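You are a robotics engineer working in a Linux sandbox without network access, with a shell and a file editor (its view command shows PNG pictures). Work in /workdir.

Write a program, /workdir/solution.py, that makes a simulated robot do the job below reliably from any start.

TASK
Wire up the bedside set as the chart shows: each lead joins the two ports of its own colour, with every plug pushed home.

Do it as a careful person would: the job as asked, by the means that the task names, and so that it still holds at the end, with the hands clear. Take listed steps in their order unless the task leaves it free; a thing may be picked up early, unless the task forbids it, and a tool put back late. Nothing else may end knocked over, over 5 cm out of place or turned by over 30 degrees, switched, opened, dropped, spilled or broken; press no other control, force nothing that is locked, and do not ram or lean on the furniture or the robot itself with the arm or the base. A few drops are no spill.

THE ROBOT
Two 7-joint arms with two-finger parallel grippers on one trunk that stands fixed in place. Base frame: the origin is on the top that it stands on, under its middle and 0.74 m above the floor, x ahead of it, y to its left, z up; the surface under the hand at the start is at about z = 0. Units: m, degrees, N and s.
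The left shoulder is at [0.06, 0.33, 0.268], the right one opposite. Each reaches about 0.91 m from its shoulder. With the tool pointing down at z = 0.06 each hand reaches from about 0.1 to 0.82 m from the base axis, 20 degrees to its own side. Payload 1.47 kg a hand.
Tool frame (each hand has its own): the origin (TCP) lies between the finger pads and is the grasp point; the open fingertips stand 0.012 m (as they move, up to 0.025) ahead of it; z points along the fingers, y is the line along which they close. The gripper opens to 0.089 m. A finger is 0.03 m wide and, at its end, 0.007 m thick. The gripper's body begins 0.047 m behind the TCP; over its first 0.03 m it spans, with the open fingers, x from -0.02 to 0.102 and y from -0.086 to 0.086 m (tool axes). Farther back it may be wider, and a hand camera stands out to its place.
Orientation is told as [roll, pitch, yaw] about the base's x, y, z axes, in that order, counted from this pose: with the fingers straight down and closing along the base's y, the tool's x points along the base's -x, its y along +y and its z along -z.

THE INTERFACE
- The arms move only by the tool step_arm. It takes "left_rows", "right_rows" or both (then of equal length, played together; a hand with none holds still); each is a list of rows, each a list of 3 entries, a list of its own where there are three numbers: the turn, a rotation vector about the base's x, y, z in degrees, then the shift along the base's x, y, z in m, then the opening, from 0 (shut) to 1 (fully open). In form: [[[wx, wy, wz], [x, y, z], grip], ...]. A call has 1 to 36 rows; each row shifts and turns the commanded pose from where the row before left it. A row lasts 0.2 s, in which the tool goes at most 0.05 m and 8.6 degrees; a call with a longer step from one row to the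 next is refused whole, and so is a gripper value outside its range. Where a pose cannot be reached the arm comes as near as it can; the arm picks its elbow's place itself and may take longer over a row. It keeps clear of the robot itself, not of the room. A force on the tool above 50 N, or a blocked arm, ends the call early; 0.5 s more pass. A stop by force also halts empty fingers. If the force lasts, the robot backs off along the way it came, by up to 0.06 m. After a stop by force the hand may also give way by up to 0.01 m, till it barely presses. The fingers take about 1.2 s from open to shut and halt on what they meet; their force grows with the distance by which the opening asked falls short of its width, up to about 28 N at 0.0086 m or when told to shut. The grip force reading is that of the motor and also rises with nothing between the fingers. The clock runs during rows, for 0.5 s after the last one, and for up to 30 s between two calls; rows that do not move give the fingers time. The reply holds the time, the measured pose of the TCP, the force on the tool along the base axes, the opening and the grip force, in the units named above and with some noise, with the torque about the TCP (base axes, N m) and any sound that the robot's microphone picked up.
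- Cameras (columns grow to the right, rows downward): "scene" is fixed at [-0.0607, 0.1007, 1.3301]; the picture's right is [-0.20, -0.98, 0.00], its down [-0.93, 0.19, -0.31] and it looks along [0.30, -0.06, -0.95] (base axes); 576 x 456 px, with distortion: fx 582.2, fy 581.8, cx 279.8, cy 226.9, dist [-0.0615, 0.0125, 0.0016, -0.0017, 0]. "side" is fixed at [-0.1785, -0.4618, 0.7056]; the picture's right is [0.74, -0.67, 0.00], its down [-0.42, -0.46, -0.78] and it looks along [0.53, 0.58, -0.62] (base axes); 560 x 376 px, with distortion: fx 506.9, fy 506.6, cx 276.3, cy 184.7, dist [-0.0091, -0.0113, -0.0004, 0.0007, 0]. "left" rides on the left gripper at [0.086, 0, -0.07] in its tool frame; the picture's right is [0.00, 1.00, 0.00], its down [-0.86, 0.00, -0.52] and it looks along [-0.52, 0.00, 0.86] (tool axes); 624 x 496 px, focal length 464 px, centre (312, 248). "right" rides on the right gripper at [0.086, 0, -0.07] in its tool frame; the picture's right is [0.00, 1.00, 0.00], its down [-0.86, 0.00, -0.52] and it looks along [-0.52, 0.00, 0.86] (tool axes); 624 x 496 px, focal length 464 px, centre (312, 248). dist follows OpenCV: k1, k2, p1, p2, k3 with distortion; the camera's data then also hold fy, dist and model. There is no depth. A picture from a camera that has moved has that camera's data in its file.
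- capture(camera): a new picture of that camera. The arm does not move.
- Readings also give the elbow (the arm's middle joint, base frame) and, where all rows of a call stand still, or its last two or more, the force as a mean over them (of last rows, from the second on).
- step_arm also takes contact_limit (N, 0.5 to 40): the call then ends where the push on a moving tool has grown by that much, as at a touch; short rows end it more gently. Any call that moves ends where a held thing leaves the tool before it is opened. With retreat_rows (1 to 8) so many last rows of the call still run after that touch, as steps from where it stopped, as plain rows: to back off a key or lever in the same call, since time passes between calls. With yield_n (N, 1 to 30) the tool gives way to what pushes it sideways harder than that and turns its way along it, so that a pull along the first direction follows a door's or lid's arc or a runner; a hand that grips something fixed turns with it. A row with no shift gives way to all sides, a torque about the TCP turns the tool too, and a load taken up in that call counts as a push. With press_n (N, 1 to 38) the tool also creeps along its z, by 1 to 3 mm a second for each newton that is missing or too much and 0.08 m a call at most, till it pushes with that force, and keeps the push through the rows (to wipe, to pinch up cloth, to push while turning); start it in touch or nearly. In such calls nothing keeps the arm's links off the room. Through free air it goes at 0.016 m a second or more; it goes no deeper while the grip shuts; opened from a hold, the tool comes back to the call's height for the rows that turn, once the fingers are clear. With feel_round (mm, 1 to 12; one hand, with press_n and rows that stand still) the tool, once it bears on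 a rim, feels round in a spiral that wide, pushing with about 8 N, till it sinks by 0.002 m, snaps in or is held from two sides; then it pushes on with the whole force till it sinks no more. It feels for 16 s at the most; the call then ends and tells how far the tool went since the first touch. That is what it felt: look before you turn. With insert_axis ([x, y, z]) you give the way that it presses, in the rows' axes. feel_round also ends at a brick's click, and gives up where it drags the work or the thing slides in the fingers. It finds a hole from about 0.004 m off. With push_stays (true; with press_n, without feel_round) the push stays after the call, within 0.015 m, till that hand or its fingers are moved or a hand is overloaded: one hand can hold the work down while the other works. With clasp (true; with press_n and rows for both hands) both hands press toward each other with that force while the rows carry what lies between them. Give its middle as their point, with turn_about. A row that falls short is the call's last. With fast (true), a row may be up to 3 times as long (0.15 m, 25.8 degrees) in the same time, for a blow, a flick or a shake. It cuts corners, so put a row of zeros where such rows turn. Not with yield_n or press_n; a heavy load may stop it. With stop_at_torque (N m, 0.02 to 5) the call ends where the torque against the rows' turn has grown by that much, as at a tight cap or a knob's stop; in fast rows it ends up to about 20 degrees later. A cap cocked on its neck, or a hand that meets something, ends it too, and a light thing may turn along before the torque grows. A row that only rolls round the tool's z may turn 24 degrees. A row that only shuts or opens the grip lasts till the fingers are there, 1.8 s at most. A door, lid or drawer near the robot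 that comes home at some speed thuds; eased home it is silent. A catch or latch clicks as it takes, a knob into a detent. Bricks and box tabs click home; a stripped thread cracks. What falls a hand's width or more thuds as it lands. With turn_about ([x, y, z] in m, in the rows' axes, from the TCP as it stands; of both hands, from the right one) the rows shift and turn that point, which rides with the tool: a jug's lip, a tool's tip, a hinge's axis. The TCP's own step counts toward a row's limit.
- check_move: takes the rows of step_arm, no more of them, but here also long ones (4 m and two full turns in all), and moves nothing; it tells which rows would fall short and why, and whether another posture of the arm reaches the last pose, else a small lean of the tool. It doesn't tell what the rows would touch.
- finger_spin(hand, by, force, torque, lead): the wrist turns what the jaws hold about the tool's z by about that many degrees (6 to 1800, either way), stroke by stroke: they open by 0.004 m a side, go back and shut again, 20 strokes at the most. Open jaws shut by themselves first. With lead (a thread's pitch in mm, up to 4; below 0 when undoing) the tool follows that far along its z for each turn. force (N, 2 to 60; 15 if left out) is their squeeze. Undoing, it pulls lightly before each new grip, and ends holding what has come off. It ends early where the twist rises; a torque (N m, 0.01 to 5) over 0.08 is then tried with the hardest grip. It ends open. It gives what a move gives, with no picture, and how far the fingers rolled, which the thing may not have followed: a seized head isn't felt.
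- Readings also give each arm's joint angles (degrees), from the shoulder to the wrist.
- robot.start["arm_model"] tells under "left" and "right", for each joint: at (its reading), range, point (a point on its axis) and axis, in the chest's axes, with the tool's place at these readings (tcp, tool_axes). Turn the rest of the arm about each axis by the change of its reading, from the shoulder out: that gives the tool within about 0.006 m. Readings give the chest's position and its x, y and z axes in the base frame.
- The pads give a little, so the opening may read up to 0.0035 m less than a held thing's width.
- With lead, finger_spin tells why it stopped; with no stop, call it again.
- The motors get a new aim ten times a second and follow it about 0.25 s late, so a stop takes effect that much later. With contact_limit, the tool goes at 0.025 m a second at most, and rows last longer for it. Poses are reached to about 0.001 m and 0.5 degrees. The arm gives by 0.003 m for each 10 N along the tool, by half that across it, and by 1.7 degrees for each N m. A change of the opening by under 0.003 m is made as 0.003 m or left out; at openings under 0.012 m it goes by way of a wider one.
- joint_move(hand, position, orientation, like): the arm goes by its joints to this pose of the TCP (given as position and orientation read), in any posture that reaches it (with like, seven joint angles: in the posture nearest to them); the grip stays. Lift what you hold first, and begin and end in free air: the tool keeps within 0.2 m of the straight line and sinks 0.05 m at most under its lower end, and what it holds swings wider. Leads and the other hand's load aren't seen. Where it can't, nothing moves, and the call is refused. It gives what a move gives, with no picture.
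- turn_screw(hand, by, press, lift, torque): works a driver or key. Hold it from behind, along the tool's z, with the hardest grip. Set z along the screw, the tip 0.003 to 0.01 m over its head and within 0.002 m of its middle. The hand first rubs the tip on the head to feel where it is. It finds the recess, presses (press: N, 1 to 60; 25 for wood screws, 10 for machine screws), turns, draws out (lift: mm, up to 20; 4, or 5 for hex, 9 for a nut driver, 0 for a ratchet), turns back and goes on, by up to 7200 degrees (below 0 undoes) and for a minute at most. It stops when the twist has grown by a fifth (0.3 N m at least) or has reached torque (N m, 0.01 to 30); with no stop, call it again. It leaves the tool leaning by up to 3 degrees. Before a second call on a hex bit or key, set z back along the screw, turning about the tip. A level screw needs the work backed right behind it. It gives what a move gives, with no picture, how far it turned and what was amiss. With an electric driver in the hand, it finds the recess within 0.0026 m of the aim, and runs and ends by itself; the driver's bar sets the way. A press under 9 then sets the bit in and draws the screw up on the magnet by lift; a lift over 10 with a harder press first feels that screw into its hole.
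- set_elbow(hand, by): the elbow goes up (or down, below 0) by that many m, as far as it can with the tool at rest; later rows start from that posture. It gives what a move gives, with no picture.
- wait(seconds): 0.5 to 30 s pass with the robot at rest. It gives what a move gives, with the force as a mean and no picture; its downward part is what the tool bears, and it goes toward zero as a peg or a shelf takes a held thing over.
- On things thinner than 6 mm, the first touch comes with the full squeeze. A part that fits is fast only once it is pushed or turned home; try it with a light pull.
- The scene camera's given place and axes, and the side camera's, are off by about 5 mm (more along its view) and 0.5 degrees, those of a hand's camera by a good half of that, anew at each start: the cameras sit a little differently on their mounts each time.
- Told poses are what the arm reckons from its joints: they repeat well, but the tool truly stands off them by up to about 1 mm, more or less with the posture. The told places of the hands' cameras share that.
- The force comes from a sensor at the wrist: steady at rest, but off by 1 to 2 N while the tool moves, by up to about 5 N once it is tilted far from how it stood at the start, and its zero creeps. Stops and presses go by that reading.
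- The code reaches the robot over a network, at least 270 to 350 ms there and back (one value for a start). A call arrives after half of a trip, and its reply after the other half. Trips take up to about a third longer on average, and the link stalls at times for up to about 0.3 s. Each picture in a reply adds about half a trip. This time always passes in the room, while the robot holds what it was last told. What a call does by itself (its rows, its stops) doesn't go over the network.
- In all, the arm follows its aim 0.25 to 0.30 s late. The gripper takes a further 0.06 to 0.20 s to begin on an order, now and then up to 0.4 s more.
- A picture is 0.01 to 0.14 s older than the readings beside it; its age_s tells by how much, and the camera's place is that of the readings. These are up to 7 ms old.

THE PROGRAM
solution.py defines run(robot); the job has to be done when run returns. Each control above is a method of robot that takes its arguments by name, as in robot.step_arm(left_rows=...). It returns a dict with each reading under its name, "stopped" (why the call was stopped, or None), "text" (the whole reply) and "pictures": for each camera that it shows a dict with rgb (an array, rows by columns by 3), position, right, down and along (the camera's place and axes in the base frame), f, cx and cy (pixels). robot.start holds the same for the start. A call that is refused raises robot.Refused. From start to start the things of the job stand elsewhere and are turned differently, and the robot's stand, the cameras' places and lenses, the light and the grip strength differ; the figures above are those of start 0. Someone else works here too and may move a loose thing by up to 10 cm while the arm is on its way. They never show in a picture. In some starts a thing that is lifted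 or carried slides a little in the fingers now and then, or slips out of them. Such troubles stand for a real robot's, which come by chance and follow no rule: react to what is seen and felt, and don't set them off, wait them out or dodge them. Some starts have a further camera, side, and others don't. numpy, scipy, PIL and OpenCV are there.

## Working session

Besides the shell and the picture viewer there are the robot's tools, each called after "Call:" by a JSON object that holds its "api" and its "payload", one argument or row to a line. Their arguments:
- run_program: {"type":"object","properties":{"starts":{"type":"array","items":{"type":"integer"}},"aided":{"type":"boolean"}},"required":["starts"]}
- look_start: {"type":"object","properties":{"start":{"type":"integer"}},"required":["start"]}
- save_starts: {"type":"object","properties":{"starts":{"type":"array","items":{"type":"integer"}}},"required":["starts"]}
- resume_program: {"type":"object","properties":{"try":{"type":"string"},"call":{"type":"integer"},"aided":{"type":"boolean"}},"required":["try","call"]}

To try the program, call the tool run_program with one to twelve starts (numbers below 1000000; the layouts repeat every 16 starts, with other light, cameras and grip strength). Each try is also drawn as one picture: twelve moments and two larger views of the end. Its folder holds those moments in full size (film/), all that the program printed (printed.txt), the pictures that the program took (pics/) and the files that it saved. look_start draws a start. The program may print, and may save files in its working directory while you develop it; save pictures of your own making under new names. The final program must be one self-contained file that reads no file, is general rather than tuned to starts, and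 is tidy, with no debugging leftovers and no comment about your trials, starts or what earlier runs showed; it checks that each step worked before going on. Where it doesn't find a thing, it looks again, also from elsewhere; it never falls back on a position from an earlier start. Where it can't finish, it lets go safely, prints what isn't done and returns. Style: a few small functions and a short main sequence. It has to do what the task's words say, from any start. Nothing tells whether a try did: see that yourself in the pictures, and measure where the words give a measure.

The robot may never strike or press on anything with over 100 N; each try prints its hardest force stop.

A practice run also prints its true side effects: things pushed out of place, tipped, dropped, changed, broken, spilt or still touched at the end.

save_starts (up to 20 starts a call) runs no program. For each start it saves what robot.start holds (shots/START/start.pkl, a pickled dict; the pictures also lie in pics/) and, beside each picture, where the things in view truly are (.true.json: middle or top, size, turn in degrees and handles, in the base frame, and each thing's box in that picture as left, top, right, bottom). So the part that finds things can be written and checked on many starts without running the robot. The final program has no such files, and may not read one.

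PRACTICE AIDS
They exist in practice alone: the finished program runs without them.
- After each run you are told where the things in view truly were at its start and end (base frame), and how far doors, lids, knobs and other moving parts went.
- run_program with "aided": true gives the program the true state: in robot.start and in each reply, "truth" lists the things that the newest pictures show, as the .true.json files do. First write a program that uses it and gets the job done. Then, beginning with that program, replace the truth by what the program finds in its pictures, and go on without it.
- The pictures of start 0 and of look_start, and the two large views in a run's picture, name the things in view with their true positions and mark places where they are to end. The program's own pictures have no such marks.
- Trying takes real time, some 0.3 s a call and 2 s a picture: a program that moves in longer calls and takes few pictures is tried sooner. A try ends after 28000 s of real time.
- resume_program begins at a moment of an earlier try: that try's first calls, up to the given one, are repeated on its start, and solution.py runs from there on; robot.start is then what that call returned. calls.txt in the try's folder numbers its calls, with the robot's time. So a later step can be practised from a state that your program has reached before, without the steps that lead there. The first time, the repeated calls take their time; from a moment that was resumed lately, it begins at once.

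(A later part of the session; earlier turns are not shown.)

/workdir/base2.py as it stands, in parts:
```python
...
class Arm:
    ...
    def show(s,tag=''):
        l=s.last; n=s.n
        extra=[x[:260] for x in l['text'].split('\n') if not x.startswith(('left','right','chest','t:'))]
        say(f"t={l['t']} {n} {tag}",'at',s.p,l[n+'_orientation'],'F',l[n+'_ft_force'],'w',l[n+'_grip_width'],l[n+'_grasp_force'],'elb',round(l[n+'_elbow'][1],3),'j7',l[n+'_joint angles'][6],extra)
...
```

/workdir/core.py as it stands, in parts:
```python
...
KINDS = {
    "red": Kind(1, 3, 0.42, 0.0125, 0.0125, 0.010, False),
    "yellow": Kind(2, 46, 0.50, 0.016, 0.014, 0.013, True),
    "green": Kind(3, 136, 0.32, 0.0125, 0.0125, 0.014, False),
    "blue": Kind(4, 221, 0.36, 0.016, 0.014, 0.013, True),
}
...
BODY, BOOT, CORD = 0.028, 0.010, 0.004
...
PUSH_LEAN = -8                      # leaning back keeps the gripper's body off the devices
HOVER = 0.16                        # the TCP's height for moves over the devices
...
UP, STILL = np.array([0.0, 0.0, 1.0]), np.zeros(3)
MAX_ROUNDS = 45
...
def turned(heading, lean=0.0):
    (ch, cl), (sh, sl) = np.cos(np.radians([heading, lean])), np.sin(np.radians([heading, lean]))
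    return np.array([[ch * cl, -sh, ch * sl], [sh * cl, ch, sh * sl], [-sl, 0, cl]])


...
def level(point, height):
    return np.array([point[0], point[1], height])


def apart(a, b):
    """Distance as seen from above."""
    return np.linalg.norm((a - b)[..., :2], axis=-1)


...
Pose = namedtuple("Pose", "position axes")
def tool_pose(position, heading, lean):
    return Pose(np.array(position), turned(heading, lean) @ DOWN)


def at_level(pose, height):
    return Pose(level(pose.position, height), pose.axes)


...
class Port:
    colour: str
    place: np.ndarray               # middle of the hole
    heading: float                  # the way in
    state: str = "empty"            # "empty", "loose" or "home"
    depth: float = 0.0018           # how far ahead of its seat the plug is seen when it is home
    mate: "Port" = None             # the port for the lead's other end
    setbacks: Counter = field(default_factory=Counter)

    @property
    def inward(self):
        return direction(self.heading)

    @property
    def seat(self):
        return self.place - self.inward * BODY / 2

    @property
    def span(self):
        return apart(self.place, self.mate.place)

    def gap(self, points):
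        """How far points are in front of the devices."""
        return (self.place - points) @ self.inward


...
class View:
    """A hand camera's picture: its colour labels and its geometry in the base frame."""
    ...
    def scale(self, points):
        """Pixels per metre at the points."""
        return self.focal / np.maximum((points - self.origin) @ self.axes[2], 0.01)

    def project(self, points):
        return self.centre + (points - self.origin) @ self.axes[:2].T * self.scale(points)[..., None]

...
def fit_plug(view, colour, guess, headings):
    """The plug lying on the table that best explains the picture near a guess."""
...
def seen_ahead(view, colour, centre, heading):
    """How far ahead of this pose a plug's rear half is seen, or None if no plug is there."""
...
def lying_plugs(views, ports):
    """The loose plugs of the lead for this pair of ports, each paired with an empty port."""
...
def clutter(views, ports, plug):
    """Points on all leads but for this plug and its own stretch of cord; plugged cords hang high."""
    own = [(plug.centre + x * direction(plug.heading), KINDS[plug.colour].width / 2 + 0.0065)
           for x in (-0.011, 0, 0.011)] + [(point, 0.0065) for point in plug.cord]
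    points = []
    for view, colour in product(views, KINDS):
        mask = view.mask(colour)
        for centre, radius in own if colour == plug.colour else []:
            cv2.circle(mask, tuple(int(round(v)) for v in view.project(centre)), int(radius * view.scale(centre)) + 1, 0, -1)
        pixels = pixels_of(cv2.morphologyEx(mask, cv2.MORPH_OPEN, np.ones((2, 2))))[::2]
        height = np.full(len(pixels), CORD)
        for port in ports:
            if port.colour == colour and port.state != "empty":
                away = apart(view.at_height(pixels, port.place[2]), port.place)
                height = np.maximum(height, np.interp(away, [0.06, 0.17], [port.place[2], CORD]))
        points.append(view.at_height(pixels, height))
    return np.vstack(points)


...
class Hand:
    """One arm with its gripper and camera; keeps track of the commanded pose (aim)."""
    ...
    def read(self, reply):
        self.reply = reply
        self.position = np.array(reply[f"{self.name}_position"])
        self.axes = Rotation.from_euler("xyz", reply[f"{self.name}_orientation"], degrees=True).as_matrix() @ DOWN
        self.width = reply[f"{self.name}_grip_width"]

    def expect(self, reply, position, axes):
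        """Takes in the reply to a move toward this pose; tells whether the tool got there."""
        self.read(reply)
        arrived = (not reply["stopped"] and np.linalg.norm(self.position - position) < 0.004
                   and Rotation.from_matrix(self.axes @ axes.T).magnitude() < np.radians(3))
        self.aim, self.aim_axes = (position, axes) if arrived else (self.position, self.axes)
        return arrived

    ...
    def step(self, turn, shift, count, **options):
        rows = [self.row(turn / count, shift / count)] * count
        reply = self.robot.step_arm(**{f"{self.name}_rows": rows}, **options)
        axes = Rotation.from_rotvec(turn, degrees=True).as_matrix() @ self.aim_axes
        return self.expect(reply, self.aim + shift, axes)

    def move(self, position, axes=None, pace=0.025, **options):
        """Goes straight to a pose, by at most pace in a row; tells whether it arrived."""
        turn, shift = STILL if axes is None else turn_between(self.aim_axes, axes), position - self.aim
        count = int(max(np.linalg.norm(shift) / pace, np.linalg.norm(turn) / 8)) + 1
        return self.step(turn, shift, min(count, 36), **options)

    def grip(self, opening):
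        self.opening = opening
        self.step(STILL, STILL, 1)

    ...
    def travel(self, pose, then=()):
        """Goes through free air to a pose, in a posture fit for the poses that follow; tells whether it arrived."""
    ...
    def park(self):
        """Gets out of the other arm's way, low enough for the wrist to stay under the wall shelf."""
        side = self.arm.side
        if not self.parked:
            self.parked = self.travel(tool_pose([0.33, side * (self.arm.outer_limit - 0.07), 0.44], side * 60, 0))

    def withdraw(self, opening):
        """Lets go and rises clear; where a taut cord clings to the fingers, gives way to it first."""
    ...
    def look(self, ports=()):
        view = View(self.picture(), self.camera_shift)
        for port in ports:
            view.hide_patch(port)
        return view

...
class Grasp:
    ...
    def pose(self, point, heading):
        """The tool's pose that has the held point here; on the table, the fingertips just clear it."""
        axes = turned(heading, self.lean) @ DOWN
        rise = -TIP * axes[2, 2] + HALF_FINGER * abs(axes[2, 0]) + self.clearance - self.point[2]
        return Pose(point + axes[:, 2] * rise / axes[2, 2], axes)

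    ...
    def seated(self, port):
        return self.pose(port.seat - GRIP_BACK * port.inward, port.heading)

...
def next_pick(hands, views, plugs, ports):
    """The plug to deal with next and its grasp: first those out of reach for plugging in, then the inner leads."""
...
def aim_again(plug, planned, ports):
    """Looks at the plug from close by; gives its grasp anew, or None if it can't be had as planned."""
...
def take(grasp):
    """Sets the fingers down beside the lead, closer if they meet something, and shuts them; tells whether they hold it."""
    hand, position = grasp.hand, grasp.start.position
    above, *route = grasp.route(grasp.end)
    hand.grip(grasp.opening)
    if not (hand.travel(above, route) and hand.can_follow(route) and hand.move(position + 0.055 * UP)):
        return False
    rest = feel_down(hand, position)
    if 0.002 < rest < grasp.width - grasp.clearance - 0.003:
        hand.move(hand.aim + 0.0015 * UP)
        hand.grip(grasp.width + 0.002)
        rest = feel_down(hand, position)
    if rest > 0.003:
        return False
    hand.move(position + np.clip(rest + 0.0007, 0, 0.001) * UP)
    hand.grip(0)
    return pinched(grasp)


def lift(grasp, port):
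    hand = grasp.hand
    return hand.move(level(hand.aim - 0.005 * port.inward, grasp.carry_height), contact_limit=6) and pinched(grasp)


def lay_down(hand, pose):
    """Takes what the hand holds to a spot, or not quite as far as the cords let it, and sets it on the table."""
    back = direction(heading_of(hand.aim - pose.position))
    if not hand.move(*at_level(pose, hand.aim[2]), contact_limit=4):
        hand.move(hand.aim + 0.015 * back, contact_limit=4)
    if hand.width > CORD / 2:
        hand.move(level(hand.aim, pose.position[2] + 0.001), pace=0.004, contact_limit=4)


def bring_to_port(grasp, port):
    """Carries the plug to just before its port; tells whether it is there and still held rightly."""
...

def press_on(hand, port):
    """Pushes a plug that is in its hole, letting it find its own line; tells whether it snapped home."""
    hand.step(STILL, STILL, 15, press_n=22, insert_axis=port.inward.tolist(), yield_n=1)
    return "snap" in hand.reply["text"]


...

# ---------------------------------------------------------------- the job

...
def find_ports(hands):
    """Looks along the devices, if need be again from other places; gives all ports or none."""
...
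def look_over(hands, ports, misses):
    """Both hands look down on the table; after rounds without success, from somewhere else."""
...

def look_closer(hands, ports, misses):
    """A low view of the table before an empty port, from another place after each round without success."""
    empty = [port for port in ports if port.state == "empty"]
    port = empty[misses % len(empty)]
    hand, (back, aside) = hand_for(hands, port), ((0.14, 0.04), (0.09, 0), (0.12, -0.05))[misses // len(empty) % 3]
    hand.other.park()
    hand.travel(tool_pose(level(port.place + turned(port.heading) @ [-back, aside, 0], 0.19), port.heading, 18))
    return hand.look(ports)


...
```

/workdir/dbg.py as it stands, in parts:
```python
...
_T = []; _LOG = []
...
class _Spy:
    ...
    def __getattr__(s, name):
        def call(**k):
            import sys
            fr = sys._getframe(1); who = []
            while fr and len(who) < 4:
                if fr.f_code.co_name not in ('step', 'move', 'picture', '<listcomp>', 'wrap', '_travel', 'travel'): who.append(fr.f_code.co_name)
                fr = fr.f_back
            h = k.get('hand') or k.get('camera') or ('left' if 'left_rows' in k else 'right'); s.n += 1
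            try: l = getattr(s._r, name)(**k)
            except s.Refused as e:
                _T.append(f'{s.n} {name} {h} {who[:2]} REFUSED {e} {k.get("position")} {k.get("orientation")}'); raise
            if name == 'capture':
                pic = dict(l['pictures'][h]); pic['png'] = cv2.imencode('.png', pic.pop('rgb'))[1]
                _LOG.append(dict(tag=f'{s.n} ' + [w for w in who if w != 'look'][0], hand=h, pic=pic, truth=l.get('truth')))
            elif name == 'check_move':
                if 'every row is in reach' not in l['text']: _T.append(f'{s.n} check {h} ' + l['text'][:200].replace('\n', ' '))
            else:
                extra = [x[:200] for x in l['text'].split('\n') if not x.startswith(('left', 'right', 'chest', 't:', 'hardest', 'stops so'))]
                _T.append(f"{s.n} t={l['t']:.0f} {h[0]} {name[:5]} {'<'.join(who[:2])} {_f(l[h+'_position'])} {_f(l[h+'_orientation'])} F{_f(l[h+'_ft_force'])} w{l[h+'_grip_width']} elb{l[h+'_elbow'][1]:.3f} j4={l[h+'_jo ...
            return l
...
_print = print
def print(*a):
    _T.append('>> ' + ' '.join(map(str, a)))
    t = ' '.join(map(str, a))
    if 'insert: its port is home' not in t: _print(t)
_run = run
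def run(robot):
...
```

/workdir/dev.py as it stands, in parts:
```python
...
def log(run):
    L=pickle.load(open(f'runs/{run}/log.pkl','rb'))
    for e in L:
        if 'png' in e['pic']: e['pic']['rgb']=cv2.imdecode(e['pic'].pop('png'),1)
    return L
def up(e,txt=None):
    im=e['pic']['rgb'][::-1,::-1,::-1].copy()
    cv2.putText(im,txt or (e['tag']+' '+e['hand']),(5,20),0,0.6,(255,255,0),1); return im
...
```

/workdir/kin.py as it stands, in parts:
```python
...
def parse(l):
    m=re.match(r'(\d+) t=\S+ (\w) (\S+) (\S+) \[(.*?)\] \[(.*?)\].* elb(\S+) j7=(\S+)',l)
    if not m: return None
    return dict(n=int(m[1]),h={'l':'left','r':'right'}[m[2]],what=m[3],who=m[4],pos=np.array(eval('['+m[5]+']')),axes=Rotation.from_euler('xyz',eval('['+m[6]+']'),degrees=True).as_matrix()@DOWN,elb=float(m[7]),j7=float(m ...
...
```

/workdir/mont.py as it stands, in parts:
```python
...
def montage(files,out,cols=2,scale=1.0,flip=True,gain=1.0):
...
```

```bash
cd /workdir && ls runs/026_start97; sed -n 150,156p runs/026_start97/calls.txt | cut -c1-300; cat runs/026_start97/printed.txt | tail; awk 'length>120{print FILENAME":"NR": "length}' core.py; cat runs/026_*/trace.txt | grep '## inhand' | awk '{print $4}' | python3 -c "
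import sys,numpy as np
v=[l.strip() for l in sys.stdin]; print(v.count('None')); a=np.array([float(x) for x in v if x!='None'])*1000; print(len(a),a.mean(),a.std(),a.min(),a.max())"
```

```text
calls.txt
film
film.png
log.pkl
pics
printed.txt
solution.py
trace.txt
150 294.2 s capture
151 296.5 s step_arm
152 298.6 s step_arm
153 300.3 s step_arm
154 304.2 s step_arm
155 307.0 s step_arm
156 308.5 s step_arm
blue plug, right hand, insert: its port is empty
red plug, right hand, carry: its port is empty
red plug, left hand, carry: its port is empty
blue plug, left hand, carry: its port is empty
green plug, left hand, no hold: its port is empty
green plug, right hand, drag: its port is empty
All eight plugs are home.
core.py:345: 125
core.py:741: 123
core.py:959: 121
0
81 0.7753086419753087 1.0230106698691157 -1.7 3.9
```

```bash
cd /workdir && for r in 107 98; do grep -n '^## next\|^>>\|^## take\|^## aim' runs/026_start$r/trace.txt | cut -c1-200; echo; done; grep -n -B3 -A4 NOTRAVEL runs/026_start106/trace.txt | cut -c1-220
```

```text
20:## next_pick [Plug(blue [0.2951,0.4001] h-13 m0.74 c28 v0 ->0.39) Grasp(left carry [0.2883,0.4017] h-13 sk0 le0 cost1.3 end[0.3361,0.3951] h-0)]
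23:## aim_again Grasp(left insert [0.2889,0.4029] h-13 sk-24 le-8 cost0.7 end[0.4043,0.395] h-0)
31:## take True
46:>> blue plug, left hand, insert: its port is home
53:## next_pick [Plug(yellow [0.346,0.3014] h-17 m0.75 c28 v0 ->0.26) Grasp(left insert [0.3393,0.3035] h-17 sk0 le-8 cost0.0 end[0.4048,0.2598] h-0)]
56:## aim_again Grasp(left insert [0.3395,0.3047] h-17 sk8 le-8 cost0.3 end[0.4048,0.2598] h-0)
64:## take True
79:>> yellow plug, left hand, insert: its port is home
86:## next_pick [Plug(yellow [0.3403,0.1536] h1 m0.75 c20 v0 ->0.14) Grasp(left insert [0.3333,0.1535] h1 sk0 le-8 cost0.1 end[0.4042,0.1396] h-0)]
89:## aim_again Grasp(left insert [0.3337,0.1517] h0 sk0 le-8 cost0.1 end[0.4042,0.1396] h-0)
97:## take True
112:>> yellow plug, left hand, insert: its port is home
118:## next_pick [Plug(green [0.3394,-0.0251] h-27 m0.68 c12 v0 ->-0.01) Grasp(right insert [0.3332,-0.0219] h-27 sk0 le-8 cost0.2 end[0.4035,-0.0102] h-0)]
121:## aim_again Grasp(right insert [0.3296,-0.0185] h-23 sk0 le-8 cost0.2 end[0.4035,-0.0102] h-0)
129:## take True
144:>> green plug, right hand, insert: its port is home
150:## next_pick [Plug(red [0.4077,-0.1222] h23 m0.74 c28 v1 ->-0.18) Grasp(right carry [0.393,-0.1284] h23 sk-8 le-8 cost2.1 end[0.3448,-0.1798] h-0)]
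153:## aim_again Grasp(right carry [0.3924,-0.1282] h22 sk0 le-8 cost1.9 end[0.3348,-0.1798] h-0)
161:## take True
168:>> red plug, right hand, carry: its port is empty
174:## next_pick [Plug(red [0.4052,-0.1349] h17 m0.73 c28 v1 ->-0.18) Grasp(right drag [0.3622,-0.1493] h-6 sk0 le0 cost2.5 end[0.3184,-0.1808] h-23)]
177:## aim_again Grasp(right drag [0.3618,-0.1494] h-5 sk0 le0 cost2.5 end[0.3182,-0.1818] h-21)
185:## take True
193:>> red plug, right hand, drag: its port is empty
199:## next_pick [Plug(red [0.3635,-0.192] h-14 m0.71 c28 v1 ->-0.18) Grasp(left carry [0.3567,-0.1904] h-14 sk0 le0 cost2.3 end[0.3467,-0.1798] h-0)]
202:## aim_again Grasp(left carry [0.3562,-0.1926] h-12 sk0 le0 cost2.3 end[0.3467,-0.1798] h-0)
210:## take True
218:>> red plug, left hand, carry: its port is empty
224:## next_pick [Plug(red [0.3552,-0.1788] h-1 m0.69 c28 v0 ->-0.18) Grasp(right insert [0.3482,-0.1787] h-1 sk0 le-8 cost0.1 end[0.4048,-0.1798] h-0)]
227:## aim_again Grasp(right insert [0.3477,-0.1791] h-0 sk0 le-8 cost0.1 end[0.4048,-0.1798] h-0)
235:## take True
250:>> red plug, right hand, insert: its port is home
256:## next_pick [Plug(green [0.27,-0.1591] h-58 m0.69 c28 v0 ->-0.12) Grasp(right insert [0.2663,-0.1532] h-58 sk0 le-8 cost0.2 end[0.4034,-0.1248] h-0)]
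259:## aim_again Grasp(right insert [0.2649,-0.1537] h-58 sk0 le-8 cost0.2 end[0.4034,-0.1248] h-0)
267:## take True
282:>> green plug, right hand, insert: its port is home
287:## next_pick [Plug(blue [0.2998,0.0669] h-5 m0.82 c28 v1 ->0.09) Grasp(left carry [0.3078,0.0662] h-5 sk0 le0 cost1.9 end[0.3812,0.0696] h-0)]
290:## aim_again Grasp(left carry [0.3071,0.0673] h-6 sk0 le0 cost2.4 end[0.3812,0.0696] h-0)
298:## take True
306:>> blue plug, left hand, carry: its port is empty
311:## next_pick [Plug(red [0.3743,0.1117] h12 m0.71 c28 v1 ->0.04) Grasp(left drag [0.3391,0.1048] h12 sk0 le0 cost2.5 end[0.2765,0.0305] h-0)]
314:## aim_again Grasp(left drag [0.3385,0.1028] h14 sk0 le0 cost2.5 end[0.2763,0.0292] h3)
322:## take True
330:>> red plug, left hand, drag: its port is empty
335:## next_pick [Plug(blue [0.3264,0.0002] h-16 m0.86 c28 v0 ->0.09) Grasp(left drag [0.2917,0.0078] h-14 sk0 le0 cost2.8 end[0.2378,0.0776] h2)]
338:## aim_again Grasp(left insert [0.3178,0.003] h-15 sk0 le-8 cost3.7 end[0.4044,0.0896] h-0)
346:## take True
361:>> blue plug, left hand, insert: its port is home
365:## next_pick [Plug(red [0.316,0.0326] h1 m0.70 c20 v0 ->0.04) Grasp(left insert [0.309,0.0324] h1 sk0 le-8 cost0.2 end[0.4034,0.0396] h-0)]
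368:## aim_again Grasp(left insert [0.3071,0.0336] h0 sk0 le-8 cost0.2 end[0.4034,0.0396] h-0)
376:## take True
391:>> red plug, left hand, insert: its port is home
411:>> All eight plugs are home.

20:## next_pick [Plug(red [0.4629,-0.1625] h-1 m0.74 c28 v1 ->-0.06) Grasp(right drag [0.379,-0.1628] h4 sk0 le0 cost3.3 end[0.2708,-0.0713] h5)]
23:## aim_again Grasp(right drag [0.3795,-0.1622] h4 sk0 le0 cost3.3 end[0.2709,-0.0726] h6)
31:## take True
39:>> red plug, right hand, drag: its port is empty
46:## next_pick [Plug(red [0.4454,-0.342] h6 m0.31 c28 v0 ->-0.28) Grasp(right drag [0.3676,-0.3348] h-25 sk0 le0 cost3.1 end[0.2761,-0.2649] h-31)]
49:## aim_again None
50:>> red plug, right hand, no hold: its port is empty
59:## next_pick [Plug(yellow [0.3557,0.1724] h-27 m0.80 c28 v0 ->0.16) Grasp(left insert [0.3495,0.1755] h-27 sk0 le-8 cost0.1 end[0.4038,0.1615] h0)]
62:## aim_again Grasp(left insert [0.349,0.1759] h-27 sk0 le-8 cost0.1 end[0.4038,0.1615] h0)
70:## take True
85:>> yellow plug, left hand, insert: its port is home
92:## next_pick [Plug(green [0.3931,-0.2286] h14 m0.65 c28 v0 ->-0.22) Grasp(right insert [0.3863,-0.2302] h14 sk0 le-8 cost0.1 end[0.4037,-0.225] h0)]
95:## aim_again Grasp(right insert [0.3872,-0.2297] h14 sk-8 le-8 cost0.3 end[0.4037,-0.225] h0)
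103:## take True
118:>> green plug, right hand, insert: its port is home
125:## next_pick [Plug(yellow [0.3166,0.0543] h-7 m0.75 c28 v0 ->0.04) Grasp(left insert [0.3096,0.0552] h-7 sk0 le-8 cost0.2 end[0.4056,0.0413] h0)]
128:## aim_again Grasp(left insert [0.3105,0.0527] h-8 sk0 le-8 cost0.2 end[0.4056,0.0413] h0)
136:## take True
151:>> yellow plug, left hand, insert: its port is home
157:## next_pick [Plug(red [0.355,-0.076] h-8 m0.67 c28 v0 ->-0.06) Grasp(right insert [0.3481,-0.0751] h-8 sk0 le-8 cost0.2 end[0.4058,-0.0595] h0)]
160:## aim_again Grasp(right insert [0.3491,-0.0757] h-5 sk0 le-8 cost0.2 end[0.4058,-0.0595] h0)
168:## take True
189:>> red plug, right hand, insert: its port is loose
203:>> red plug pushed again: its port is home
209:## next_pick [Plug(blue [0.3708,0.2977] h-15 m0.76 c28 v0 ->0.30) Grasp(left insert [0.3641,0.2995] h-15 sk0 le-8 cost0.0 end[0.4023,0.2961] h0)]
212:## aim_again Grasp(left insert [0.3651,0.2974] h-15 sk0 le-8 cost0.0 end[0.4023,0.2961] h0)
220:## take True
235:>> blue plug, left hand, insert: its port is home
241:## next_pick [Plug(blue [0.3696,-0.022] h-1 m0.78 c28 v0 ->-0.01) Grasp(right insert [0.3626,-0.0219] h-1 sk0 le-8 cost0.2 end[0.4056,-0.009] h0)]
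244:## aim_again Grasp(right insert [0.3634,-0.0255] h-0 sk0 le-8 cost0.2 end[0.4056,-0.009] h0)
252:## take True
267:>> blue plug, right hand, insert: its port is home
272:## next_pick [Plug(red [0.4074,-0.3426] h-16 m0.52 c28 v0 ->-0.28) Grasp(right carry [0.392,-0.3383] h-16 sk0 le-8 cost1.8 end[0.3338,-0.2802] h0)]
275:## aim_again Grasp(right carry [0.3927,-0.3385] h-14 sk0 le-8 cost1.8 end[0.3338,-0.2802] h0)
283:## take True
291:>> red plug, right hand, carry: its port is empty
296:## next_pick [Plug(red [0.3509,-0.2805] h1 m0.69 c28 v0 ->-0.28) Grasp(right insert [0.3439,-0.2806] h1 sk0 le-8 cost0.0 end[0.4038,-0.2801] h0)]
299:## aim_again Grasp(right insert [0.3449,-0.2803] h1 sk0 le-8 cost0.0 end[0.4038,-0.2801] h0)
307:## take True
323:>> red plug, right hand, insert: its port is home
327:## next_pick [Plug(green [0.2946,-0.0546] h58 m0.57 c6 v0 ->-0.11) Grasp(left carry [0.2988,-0.0479] h58 sk0 le0 cost9.1 end[0.352,-0.1098] h0)]
330:## aim_again Grasp(left insert [0.2922,-0.0598] h55 sk0 le-8 cost9.0 end[0.4051,-0.1097] h0)
338:## take True
354:>> green plug, left hand, insert: its port is home
373:>> All eight plugs are home.

179-## lying_plugs [Plug(blue [0.2916,0.0987] h-9 m0.79 c28 v0 ->0.09) Plug(blue [0.3432,0.4144] h-24 m0.76 c28 v0 ->0.40)]
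180-## next_pick [Plug(red [0.3481,-0.198] h21 m0.71 c28 v0 ->-0.18) Grasp(right insert [0.3415,-0.2005] h21 sk-8 le-8 cost0.3 end[0.4035,-0.1803] h0)]
181-164 t=313 l joint park<work_on [0.33,0.5269,0.44] [-0.1,0.1,59.8] F[0.,0.3,-0.3] w0.0888 elb0.295 j4=105 j7=-155 dq3 
182:## NOTRAVEL right [0.3355,-0.2009,0.16]
183-165 t=320 r joint aim_again<work_on [0.3385,-0.2012,0.1601] [-0.1,-7.9,13.1] F[0.3,-0.3,0.1] w0.0888 elb-0.268 j4=160 j7=169 dq1 
184-## aim_again Grasp(right insert [0.3418,-0.1994] h22 sk-8 le-8 cost0.3 end[0.4035,-0.1803] h0)
185-167 t=323 r step_ grip<take [0.3386,-0.2012,0.1602] [0.,-7.9,13.1] F[0.3,-0.3,0.2] w0.0257 elb-0.268 j4=160 j7=169  
186-168 t=331 r joint take<work_on [0.3387,-0.2002,0.1598] [0.1,-7.9,14.3] F[0.2,-0.2,0.1] w0.0257 elb-0.383 j4=161 j7=-167 dq1 
```

```bash
cd /workdir && cat dev.py mont.py t_plan.py | head -90; grep -n '^## lying_plugs.*green\|^>>' runs/026_start111/trace.txt | cut -c1-160; echo;  grep -n '^## lying_plugs.*green\|^>>' runs/026_start97/trace.txt | cut -c1-160; echo; grep -n '^## lying_plugs.*green\|^>>' runs/026_start98/trace.txt | cut -c1-160
```

```text
import numpy as np, cv2, json, glob, os
def load(f):
    f=f[:-4] if f.endswith('.png') else f
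    c=json.load(open(f+'.json'))
    c={k:(np.array(v) if isinstance(v,list) else v) for k,v in c.items()}
    c['rgb']=cv2.imread(f+'.png')[:,:,::-1].copy()
    return c
def ray(c,u,v):
    d=c['along']+c['right']*(u-c['cx'])/c['f']+c['down']*(v-c['cy'])/c['f']
    return d/np.linalg.norm(d)
def onplane(c,u,v,ax,val):
    d=ray(c,u,v); return c['position']+d*(val-c['position'][ax])/d[ax]
def proj(c,P):
    q=np.asarray(P)-c['position']; z=q@c['along']
    return np.stack([c['cx']+c['f']*(q@c['right'])/z, c['cy']+c['f']*(q@c['down'])/z],-1)
def tri(rays):
    A=np.zeros((3,3)); b=np.zeros(3)
    for o,d in rays:
        M=np.eye(3)-np.outer(d,d); A+=M; b+=M@o
    p=np.linalg.solve(A,b)
    return p,[round(1000*float(np.linalg.norm(np.cross(p-o,d))),2) for o,d in rays]
import pickle
def log(run):
    L=pickle.load(open(f'runs/{run}/log.pkl','rb'))
    for e in L:
        if 'png' in e['pic']: e['pic']['rgb']=cv2.imdecode(e['pic'].pop('png'),1)
    return L
def up(e,txt=None):
    im=e['pic']['rgb'][::-1,::-1,::-1].copy()
    cv2.putText(im,txt or (e['tag']+' '+e['hand']),(5,20),0,0.6,(255,255,0),1); return im
PAL=np.array([[150,150,150],[0,0,255],[0,255,255],[0,200,0],[255,60,0],[30,30,30]],np.uint8)
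def labimg(v): return PAL[v.labels][::-1,::-1].copy()
import sys, cv2, numpy as np, os
def montage(files,out,cols=2,scale=1.0,flip=True,gain=1.0):
    ims=[]
    for f in files:
        im=cv2.imread(f) if isinstance(f,str) else f
        if isinstance(f,str) and flip and ('left' in f or 'right' in f): im=im[::-1,::-1].copy()
        im=np.clip(im*gain,0,255).astype(np.uint8)
        im=cv2.resize(im,(int(624*scale),int(496*scale)),interpolation=cv2.INTER_CUBIC if scale>1 else cv2.INTER_AREA)
        if isinstance(f,str): cv2.putText(im,os.path.basename(f)[:-4],(5,20),0,0.6,(255,255,0),1)
        ims.append(im)
    while len(ims)%cols: ims.append(np.zeros_like(ims[0]))
    cv2.imwrite(out,np.vstack([np.hstack(ims[i:i+cols]) for i in range(0,len(ims),cols)]))
if __name__=='__main__':
    montage(sys.argv[4:],sys.argv[1],int(sys.argv[2]),float(sys.argv[3]))
import pickle,time,sys,types
from dev import *
import core; from core import *
class R:
    def __init__(s,n): s.start=pickle.load(open(f'shots/{n}/start.pkl','rb'))
def _f(a): return np.array2string(np.array(a, float), precision=3, suppress_small=True, separator=',').replace(' ', '')
for run in sys.argv[1:]:
    n=int(run.split('start')[1])%16; rb=R(n); hands=[Hand(rb,'left'),Hand(rb,'right')]
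    L=log(run); views=[]
    for h in hands:
        pics=[e['pic'] for e in L if e['hand']==h.name and ('find_ports' in e['tag'] or 'survey' in e['tag'])]
        views+=[View(p) for p in pics]
    ports=[Port(c,p,0.) for c in KINDS for p in port_places(views,c)]
    for a,b in zip(ports[::2],ports[1::2]): a.mate,b.mate=b,a
    for hand in hands: hand.arm.outer_limit=max(hand.arm.outer_limit,max(hand.arm.side*p.place[1] for p in ports)+0.2)
    V=[View(e['pic']) for e in L if 'look_over' in e['tag']][:2]
    for v in V:
        for p in ports: v.hide_patch(p)
    plugs=[plug for port in ports[::2] for plug in lying_plugs(V,[port,port.mate])]
    print(run,len(ports),[hand_for(hands,p).arm.reaches([tool_pose(level(p.place-0.035*p.inward,HOVER),0,18)]) for p in ports].count(True))
    foresee_cords(plugs)
    for plug in plugs:
        t=time.time(); pts=clutter(V,ports,plug); o=grasps(hands,plug,pts); g=best_grasp(o,plug,pts)
        print('  ',plug.colour,_f(plug.centre[:2]),round(plug.heading),len(o),g and (g.hand.name,g.style,g.skew,g.lean,float(round(g.cost,1)),_f(g.end.position[:2]),round(heading_of(-g.end.axes[:,0])),_f(g.hand.arm.best_posture(g.route(g.end)).round())),plug.covers,'%.1fs'%(time.time()-t))
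    p,g=next_pick(hands,V,plugs,ports); print('  ->',p.colour,_f(p.centre[:2]),g.style)
18:## lying_plugs [Plug(green [0.378,-0.2119] h38 m0.69 c28 v0 ->-0.23) Plug(green [0.3499,-0.1396] h-6 m0.66 c28 v0 ->-0.11)]
46:>> yellow plug, left hand, insert: its port is home
51:## lying_plugs [Plug(green [0.3781,-0.2118] h38 m0.69 c28 v0 ->-0.23) Plug(green [0.3497,-0.1391] h-6 m0.68 c28 v0 ->-0.11)]
72:>> red plug, right hand, carry: its port is empty
77:## lying_plugs [Plug(green [0.35,-0.1354] h-17 m0.69 c28 v0 ->-0.11) Plug(green [0.3771,-0.2113] h31 m0.68 c28 v0 ->-0.23)]
105:>> yellow plug, left hand, insert: its port is home
109:## lying_plugs [Plug(green [0.3499,-0.1349] h-17 m0.70 c28 v0 ->-0.11) Plug(green [0.3773,-0.2109] h33 m0.69 c28 v0 ->-0.23)]
137:>> green plug, right hand, insert: its port is home
141:## lying_plugs [Plug(green [0.3535,-0.1231] h-16 m0.72 c8 v0 ->-0.11)]
169:>> red plug, right hand, insert: its port is home
173:## lying_plugs [Plug(green [0.3365,-0.0541] h43 m0.68 c13 v0 ->-0.11)]
201:>> red plug, right hand, insert: its port is home
204:## lying_plugs [Plug(green [0.3371,-0.0527] h36 m0.68 c28 v0 ->-0.11)]
232:>> blue plug, left hand, insert: its port is home
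235:## lying_plugs [Plug(green [0.3373,-0.0517] h41 m0.70 c13 v0 ->-0.11)]
263:>> blue plug, right hand, insert: its port is home
266:## lying_plugs [Plug(green [0.3372,-0.0525] h40 m0.69 c13 v0 ->-0.11)]
294:>> green plug, right hand, drag: its port is empty
297:## lying_plugs [Plug(green [0.2746,-0.0978] h59 m0.68 c28 v0 ->-0.11)]
312:>> green plug, right hand, no hold: its port is empty
317:## lying_plugs [Plug(green [0.2755,-0.0974] h58 m0.81 c28 v0 ->-0.11)]
343:>> green plug, right hand, insert: its port is home
375:>> green plug pushed again: its port is home
394:>> All eight plugs are home.

18:## lying_plugs [Plug(green [0.2786,-0.1401] h22 m0.67 c28 v0 ->-0.11) Plug(green [0.3377,-0.23] h45 m0.67 c28 v0 ->-0.22)]
47:>> yellow plug, right hand, insert: its port is home
52:## lying_plugs [Plug(green [0.3376,-0.2292] h47 m0.71 c28 v0 ->-0.22) Plug(green [0.2784,-0.1405] h20 m0.70 c28 v0 ->-0.11)]
80:>> yellow plug, left hand, insert: its port is home
84:## lying_plugs [Plug(green [0.2788,-0.1401] h21 m0.69 c28 v0 ->-0.11) Plug(green [0.3381,-0.2288] h47 m0.69 c28 v0 ->-0.22)]
112:>> red plug, right hand, insert: its port is home
116:## lying_plugs [Plug(green [0.2761,-0.1336] h25 m0.71 c28 v0 ->-0.11) Plug(green [0.3389,-0.2299] h48 m0.70 c28 v0 ->-0.22)]
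144:>> green plug, right hand, insert: its port is home
148:## lying_plugs [Plug(green [0.2758,-0.1273] h14 m0.69 c28 v0 ->-0.11)]
180:>> blue plug, right hand, insert: its port is empty
184:## lying_plugs [Plug(green [0.2759,-0.1273] h15 m0.69 c28 v0 ->-0.11)]
213:>> blue plug, left hand, insert: its port is home
217:## lying_plugs [Plug(green [0.2759,-0.1272] h15 m0.68 c28 v0 ->-0.11)]
238:>> red plug, right hand, carry: its port is empty
242:## lying_plugs [Plug(green [0.2553,-0.1033] h49 m0.73 c28 v0 ->-0.11)]
263:>> red plug, left hand, carry: its port is empty
267:## lying_plugs [Plug(green [0.2512,-0.1009] h53 m0.75 c28 v0 ->-0.11)]
295:>> red plug, right hand, insert: its port is home
298:## lying_plugs [Plug(green [0.2609,-0.0803] h64 m0.66 c28 v0 ->-0.11)]
319:>> blue plug, left hand, carry: its port is empty
322:## lying_plugs [Plug(green [0.261,-0.0796] h64 m0.69 c28 v0 ->-0.11)]
350:>> blue plug, left hand, insert: its port is home
353:## lying_plugs [Plug(green [0.261,-0.0804] h64 m0.65 c28 v0 ->-0.11)]
368:>> green plug, left hand, no hold: its port is empty
373:## lying_plugs [Plug(green [0.2606,-0.0794] h65 m0.80 c28 v0 ->-0.11)]
392:>> green plug, right hand, drag: its port is empty
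395:## lying_plugs [Plug(green [0.2869,-0.1797] h44 m0.68 c28 v0 ->-0.11)]
422:>> green plug, right hand, insert: its port is home
441:>> All eight plugs are home.

18:## lying_plugs [Plug(green [0.394,-0.2311] h34 m0.69 c28 v0 ->-0.22) Plug(green [0.3427,-0.1191] h17 m0.68 c5 v0 ->-0.11)]
39:>> red plug, right hand, drag: its port is empty
44:## lying_plugs [Plug(green [0.393,-0.2285] h14 m0.65 c28 v0 ->-0.22) Plug(green [0.2944,-0.0537] h58 m0.62 c9 v0 ->-0.11)]
50:>> red plug, right hand, no hold: its port is empty
57:## lying_plugs [Plug(green [0.3934,-0.228] h14 m0.75 c28 v0 ->-0.22) Plug(green [0.2953,-0.0538] h57 m0.62 c21 v0 ->-0.11)]
85:>> yellow plug, left hand, insert: its port is home
90:## lying_plugs [Plug(green [0.3931,-0.2286] h14 m0.65 c28 v0 ->-0.22) Plug(green [0.2944,-0.0539] h58 m0.62 c10 v0 ->-0.11)]
118:>> green plug, right hand, insert: its port is home
123:## lying_plugs [Plug(green [0.2942,-0.0538] h57 m0.62 c10 v0 ->-0.11)]
151:>> yellow plug, left hand, insert: its port is home
155:## lying_plugs [Plug(green [0.2939,-0.0536] h57 m0.63 c10 v0 ->-0.11)]
189:>> red plug, right hand, insert: its port is loose
203:>> red plug pushed again: its port is home
207:## lying_plugs [Plug(green [0.2958,-0.0563] h54 m0.66 c10 v0 ->-0.11)]
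235:>> blue plug, left hand, insert: its port is home
239:## lying_plugs [Plug(green [0.2954,-0.0563] h55 m0.65 c10 v0 ->-0.11)]
267:>> blue plug, right hand, insert: its port is home
271:## lying_plugs [Plug(green [0.2953,-0.0561] h54 m0.64 c10 v0 ->-0.11)]
291:>> red plug, right hand, carry: its port is empty
295:## lying_plugs [Plug(green [0.2942,-0.0541] h50 m0.45 c11 v0 ->-0.11)]
323:>> red plug, right hand, insert: its port is home
326:## lying_plugs [Plug(green [0.2946,-0.0546] h58 m0.57 c6 v0 ->-0.11)]
354:>> green plug, left hand, insert: its port is home
373:>> All eight plugs are home.
```

```bash
cd /workdir && cat > t_show.py <<'E'
import sys
from dev import *
from mont import montage
run=sys.argv[1]; L=log(run); hand=sys.argv[2]
ims=[e for e in L if e['hand']==hand and ('look_over' in e['tag'] or 'look_closer' in e['tag'] or '<listcomp>' in e['tag'])]
print([e['tag'] for e in ims])
idx=[int(a) for a in sys.argv[3:]]
montage([up(ims[i]) for i in idx],'v/show.png',3,0.8)
E
python3 t_show.py 026_start111 right 0 4 5 8 9 10
```

```text
['22 look_over', '50 look_over', '72 look_over', '100 look_over', '128 look_over', '156 look_over', '184 look_over', '212 look_over', '240 look_over', '270 look_over', '287 look_over', '290 look_closer']
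```

View /workdir/v/show.png

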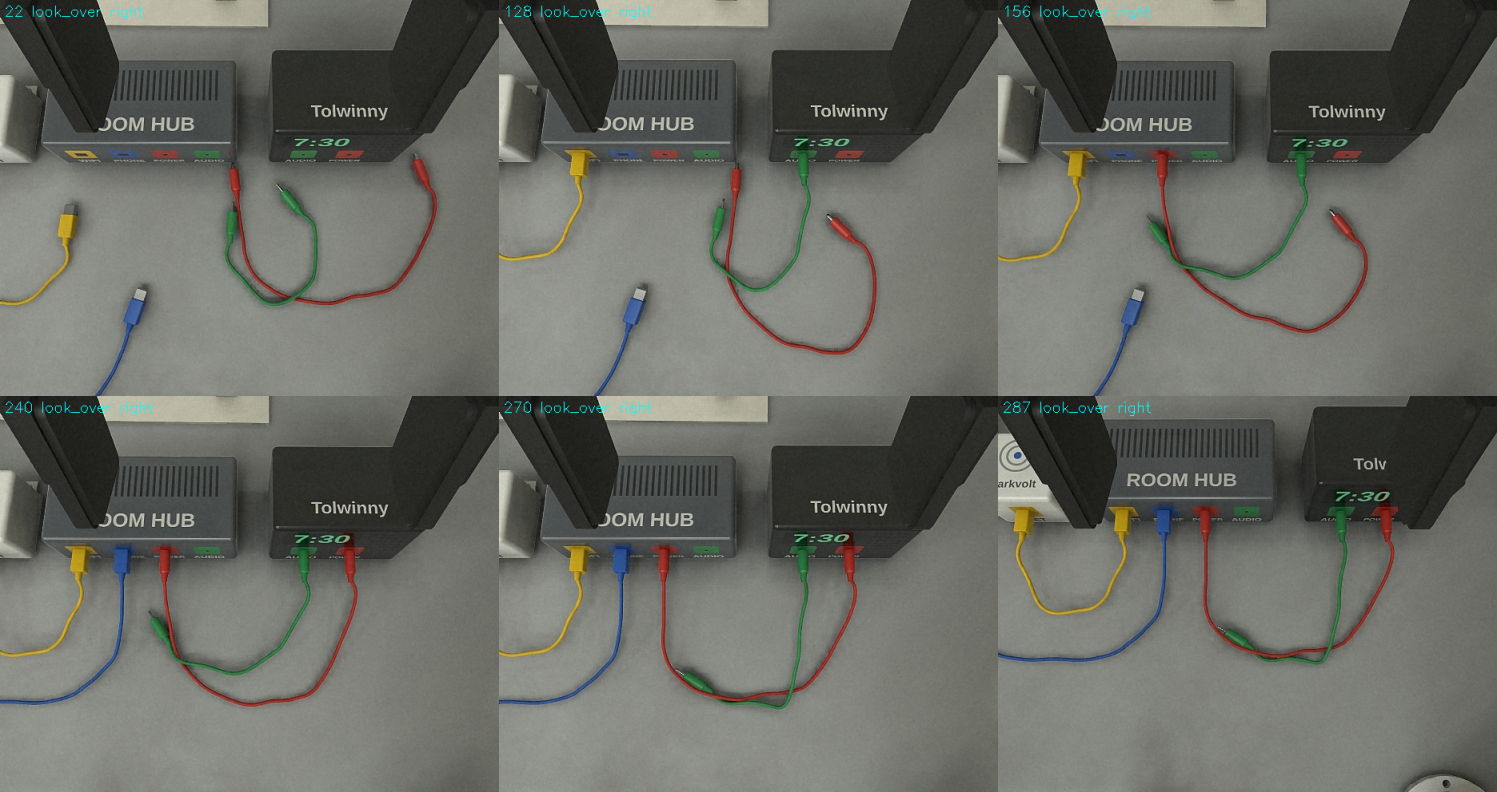

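```bash
cd /workdir && python3 - <<'E'
s=open('core.py').read()
def rep(a,b):
    global s
    assert s.count(a)==1,(s.count(a),a)
    s=s.replace(a,b)

rep('''    depth: float = 0.0018           # how far ahead of its seat the plug is seen when it is home
''','''    depth: float = np.inf           # how far ahead of its seat the plug was seen once it had snapped home
''')
rep('''            cv2.circle(mask, tuple(int(round(v)) for v in view.project(centre)), int(radius * view.scale(centre)) + 1, 0, -1)
''','''            pixel = np.round(view.project(centre)).astype(int).tolist()
            cv2.circle(mask, pixel, int(radius * view.scale(centre)) + 1, 0, -1)
''')
rep('''    def expect(self, reply, position, axes):
''','''    @property
    def holding(self):
        """Whether the shut fingers still have something between them."""
        return self.width > CORD / 2

    def expect(self, reply, position, axes):
''')
rep('''    """Sets the fingers down beside the lead, closer if they meet something, and shuts them; tells whether they hold it."""
''','''    """Sets the fingers down beside the lead, closer if they meet something; tells whether they shut on it."""
''')
rep('''    if not hand.move(*at_level(pose, hand.aim[2]), contact_limit=4):
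        hand.move(hand.aim + 0.015 * back, contact_limit=4)
    if hand.width > CORD / 2:
''','''    if hand.holding and not hand.move(*at_level(pose, hand.aim[2]), contact_limit=4):
        hand.move(hand.aim + 0.015 * back, contact_limit=4)
    if hand.holding:
''')
a=s.index('def press_on(hand, port):'); b=s.index('# ---------------------------------------------------------------- the job')
s=s[:a]+'''def press(hand, port, rows, **options):
    """Presses the plug into its port, if the fingers still have it; tells whether it snapped home."""
    if not hand.holding:
        return False
    hand.step(STILL, STILL, rows, insert_axis=port.inward.tolist(), **options)
    return "snap" in hand.reply["text"]


def press_on(hand, port):
    """Pushes a plug that is in its hole, letting it find its own line; tells whether it snapped home."""
    return press(hand, port, 15, press_n=22, yield_n=1)


def push_home(grasp, port):
    """Feels for the hole, more widely after each failure, and pushes the plug in; tells whether it snapped home."""
    hand, home, entered = grasp.hand, grasp.end.position, KINDS[port.colour].nose - 0.004
    hand.move(home - entered * port.inward, pace=0.003, contact_limit=3)
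    spiral = min(4 + 2 * port.setbacks["push"], 8)
    if press(hand, port, 10, press_n=28, feel_round=spiral, turn_about=(port.place - home).tolist()):
        return True
    port.setbacks["push"] += 1
    return (home - hand.position) @ port.inward < entered and press_on(hand, port)


def take_back(grasp, port):
    """Draws the plug away from its port and lays it down for a fresh grip; tells whether it came away."""
    hand = grasp.hand
    hand.move(hand.aim - port.inward * max(0.055 - port.gap(hand.aim), 0), pace=0.004, contact_limit=20)
    if hand.holding and port.gap(hand.position) < 0.035:
        return False
    hand.move(level(hand.aim, grasp.carry_height), contact_limit=5)
    lay_down(hand, grasp.pose(level(port.seat - 0.07 * port.inward, grasp.point[2]), port.heading))
    return True


def deliver(grasp, port):
    """Takes a gripped plug into its port or to its free spot, else sets it down; tells whether it snapped home."""
    hand = grasp.hand
    if not lift(grasp, port):
        lay_down(hand, grasp.start)
    elif grasp.style != "insert":
        lay_down(hand, grasp.end)
        port.setbacks[hand.name, "insert"] = port.setbacks[hand.other.name, "insert"] = 0
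    elif bring_to_port(grasp, port) and push_home(grasp, port):
        return True
    else:
        take_back(grasp, port)
    return False


def hand_for(hands, port):
    return min(hands, key=lambda hand: apart(hand.arm.shoulder, port.place))


def inspect(hands, port, ports, snapped=False):
    """Sees from close above whether the port has a plug, and as deep as when it snapped home; gives the depth."""
    nearer = hand_for(hands, port)
    for hand in (nearer, nearer.other):
        hand.other.park()
        if hand.travel(tool_pose(level(port.place - 0.035 * port.inward, HOVER), port.heading, 18)):
            break
    depth = seen_ahead(hand.look(ports), port.colour, port.seat, port.heading)
    if snapped and depth is not None:
        port.depth = max(depth, -0.001)
    port.state = "empty" if depth is None else "home" if depth > port.depth - 0.0008 else "loose"
    return depth


def work_on(hands, plug, planned, ports):
    """One pick: plugs the plug in, or moves it to where it can be taken. Tells whether it got hold of it."""
    hand, port = planned.hand, plug.port
    hand.other.park()
    grasp = aim_again(plug, planned, ports)
    held = bool(grasp) and take(grasp)
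    snapped = held and deliver(grasp, port)
    if not (held and hand.holding):
        print(f"A {port.colour} plug {'slipped out of the fingers' if held else 'could not be gripped'}.")
    if grasp:
        hand.withdraw(grasp.opening)
    if held and grasp.style == "insert":
        inspect(hands, port, ports, snapped)
    if port.state == "empty":
        port.setbacks[hand.name, (grasp or planned).style] += 1
    return held


def push_again(hands, port, ports):
    """Takes hold of a plug that sits short of home and pushes it on; if that fails twice, takes it out."""
    hand, kind = hand_for(hands, port), KINDS[port.colour]
    depth = inspect(hands, port, ports)
    if port.state != "loose":
        return
    print(f"A {port.colour} plug looks short of home and is pushed again.")
    port.setbacks["press"] += 1
    grasp = Grasp("insert", kind.height / 2 * UP, port.heading, kind.width, PUSH_LEAN, hand=hand)
    home = grasp.seated(port)
    hold = Pose(home.position + min(depth - 0.001, -0.001) * port.inward, home.axes)
    hand.other.park()
    hand.grip(grasp.opening)
    fast = False
    if hand.travel(at_level(hold, HOVER), [hold, home]) and hand.move(hold.position, pace=0.005, contact_limit=4):
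        hand.grip(0)
        fast = press_on(hand, port) or (port.setbacks["press"] % 2 == 0 and not take_back(grasp, port))
    hand.withdraw(grasp.opening)
    inspect(hands, port, ports, fast)


'''+s[b:]
a=s.index('def look_closer(')
s=s[:a]+'''def look_closer(hands, empty, ports, misses):
    """A low view of the table before an empty port, from another place after each round without success."""
    port = empty[misses % len(empty)]
    hand, (back, aside) = hand_for(hands, port), ((0.14, 0.04), (0.09, 0), (0.12, -0.05))[misses // len(empty) % 3]
    hand.other.park()
    hand.travel(tool_pose(level(port.place + turned(port.heading) @ [-back, aside, 0], 0.19), port.heading, 18))
    return hand.look(ports)


def next_plug(hands, empty, ports, misses):
    """Finds the loose plugs and deals with one; with none to be had, looks if the empty ports have one after all."""
    views = look_over(hands, ports, misses)
    if misses:
        views.append(look_closer(hands, empty, ports, misses))
    plugs = [plug for port in ports[::2] for plug in lying_plugs(views, [port, port.mate])]
    plug, grasp = next_pick(hands, views, plugs, ports)
    if plug:
        return work_on(hands, plug, grasp, ports)
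    inspect(hands, empty[misses % len(empty)], ports)
    return False


def all_home(hands, ports):
    """The last check: a close look at every port."""
    for port in sorted(ports, key=lambda port: port.place[1]):
        inspect(hands, port, ports)
    return all(port.state == "home" for port in ports)


def wire_up(hands, ports):
    for hand in hands:
        outermost = max(hand.arm.side * port.place[1] for port in ports)
        hand.arm.outer_limit = max(hand.arm.outer_limit, outermost + 0.2)
    misses = 0
    for _ in range(MAX_ROUNDS):
        empty = [port for port in ports if port.state == "empty"]
        loose = [port for port in ports if port.state == "loose" and not (empty and port.setbacks["press"] > 3)]
        if loose:
            push_again(hands, loose[0], ports)
        elif empty:
            misses = 0 if next_plug(hands, empty, ports, misses) else misses + 1
        elif all_home(hands, ports):
            return


def report(ports):
    undone = [port for port in ports if port.state != "home"]
    for port in undone:
        print(f"Not done: the {port.colour} port at y = {port.place[1]:.2f} is {port.state}.")
    if not ports:
        print("Not done: the ports were not all found, so no lead is plugged in.")
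    elif not undone:
        print("All plugs are home.")


def run(robot):
    hands = [Hand(robot, "left"), Hand(robot, "right")]
    hands[0].other, hands[1].other = hands[1], hands[0]
    ports = find_ports(hands)
    if ports:
        wire_up(hands, ports)
    for hand in hands:
        hand.park()
    report(ports)
'''
open('core.py','w').write(s)

d=open('dbg.py').read()
d=d.replace("""    t = ' '.join(map(str, a))
    if 'insert: its port is home' not in t: _print(t)
""","""    _print(*a)
_wo = work_on
def work_on(hands, plug, planned, ports):
    r = _wo(hands, plug, planned, ports); _T.append(f'>> pick {plug.colour} {planned.hand.name} {planned.style} held={r}: {plug.port.state}'); return r
""").replace("'wrap', '_travel', 'travel')","'wrap', '_travel', 'travel', 'press')")
open('dbg.py','w').write(d)
E
awk 'length>120{print FILENAME":"NR": "length}' core.py; python3 - <<'E'
import sys; sys.path.insert(0,'/workdir')
import os; os.chdir('/workdir')
from dev import *; from core import *
L=log('026_start111'); e=[e for e in L if 'look_over' in e['tag']][0]
v=View(e['pic']); v.labels[:]=0
p=fit_plug(v,'red',np.array([0.35,0.1,0.006]),[0]); print(p)
port=Port('red',np.array([0.43,0,0.036]),0.); 
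print(clutter([v],[port],p).shape, seen_ahead(v,'red',port.seat,0.))
v=View(e['pic']); print(clutter([v],[port],p).shape)
E
python3 -m pyflakes core.py 2>&1 | head
```

```text
Plug(colour='red', centre=array([0.35   , 0.1    , 0.00625]), heading=np.float64(0.0), match=np.float64(-1.0), cord=[array([0.326, 0.1  , 0.002])], port=None, covers=0, cords_to_come=None)
(0, 3) None
(3243, 3)
python3.13: No module named pyflakes
```

```bash
cd /workdir && cat core.py dbg.py > solution.py && cp core.py core_v5.py && python3 -c "import ast;ast.parse(open('solution.py').read())"
```

```text
(no output)
```

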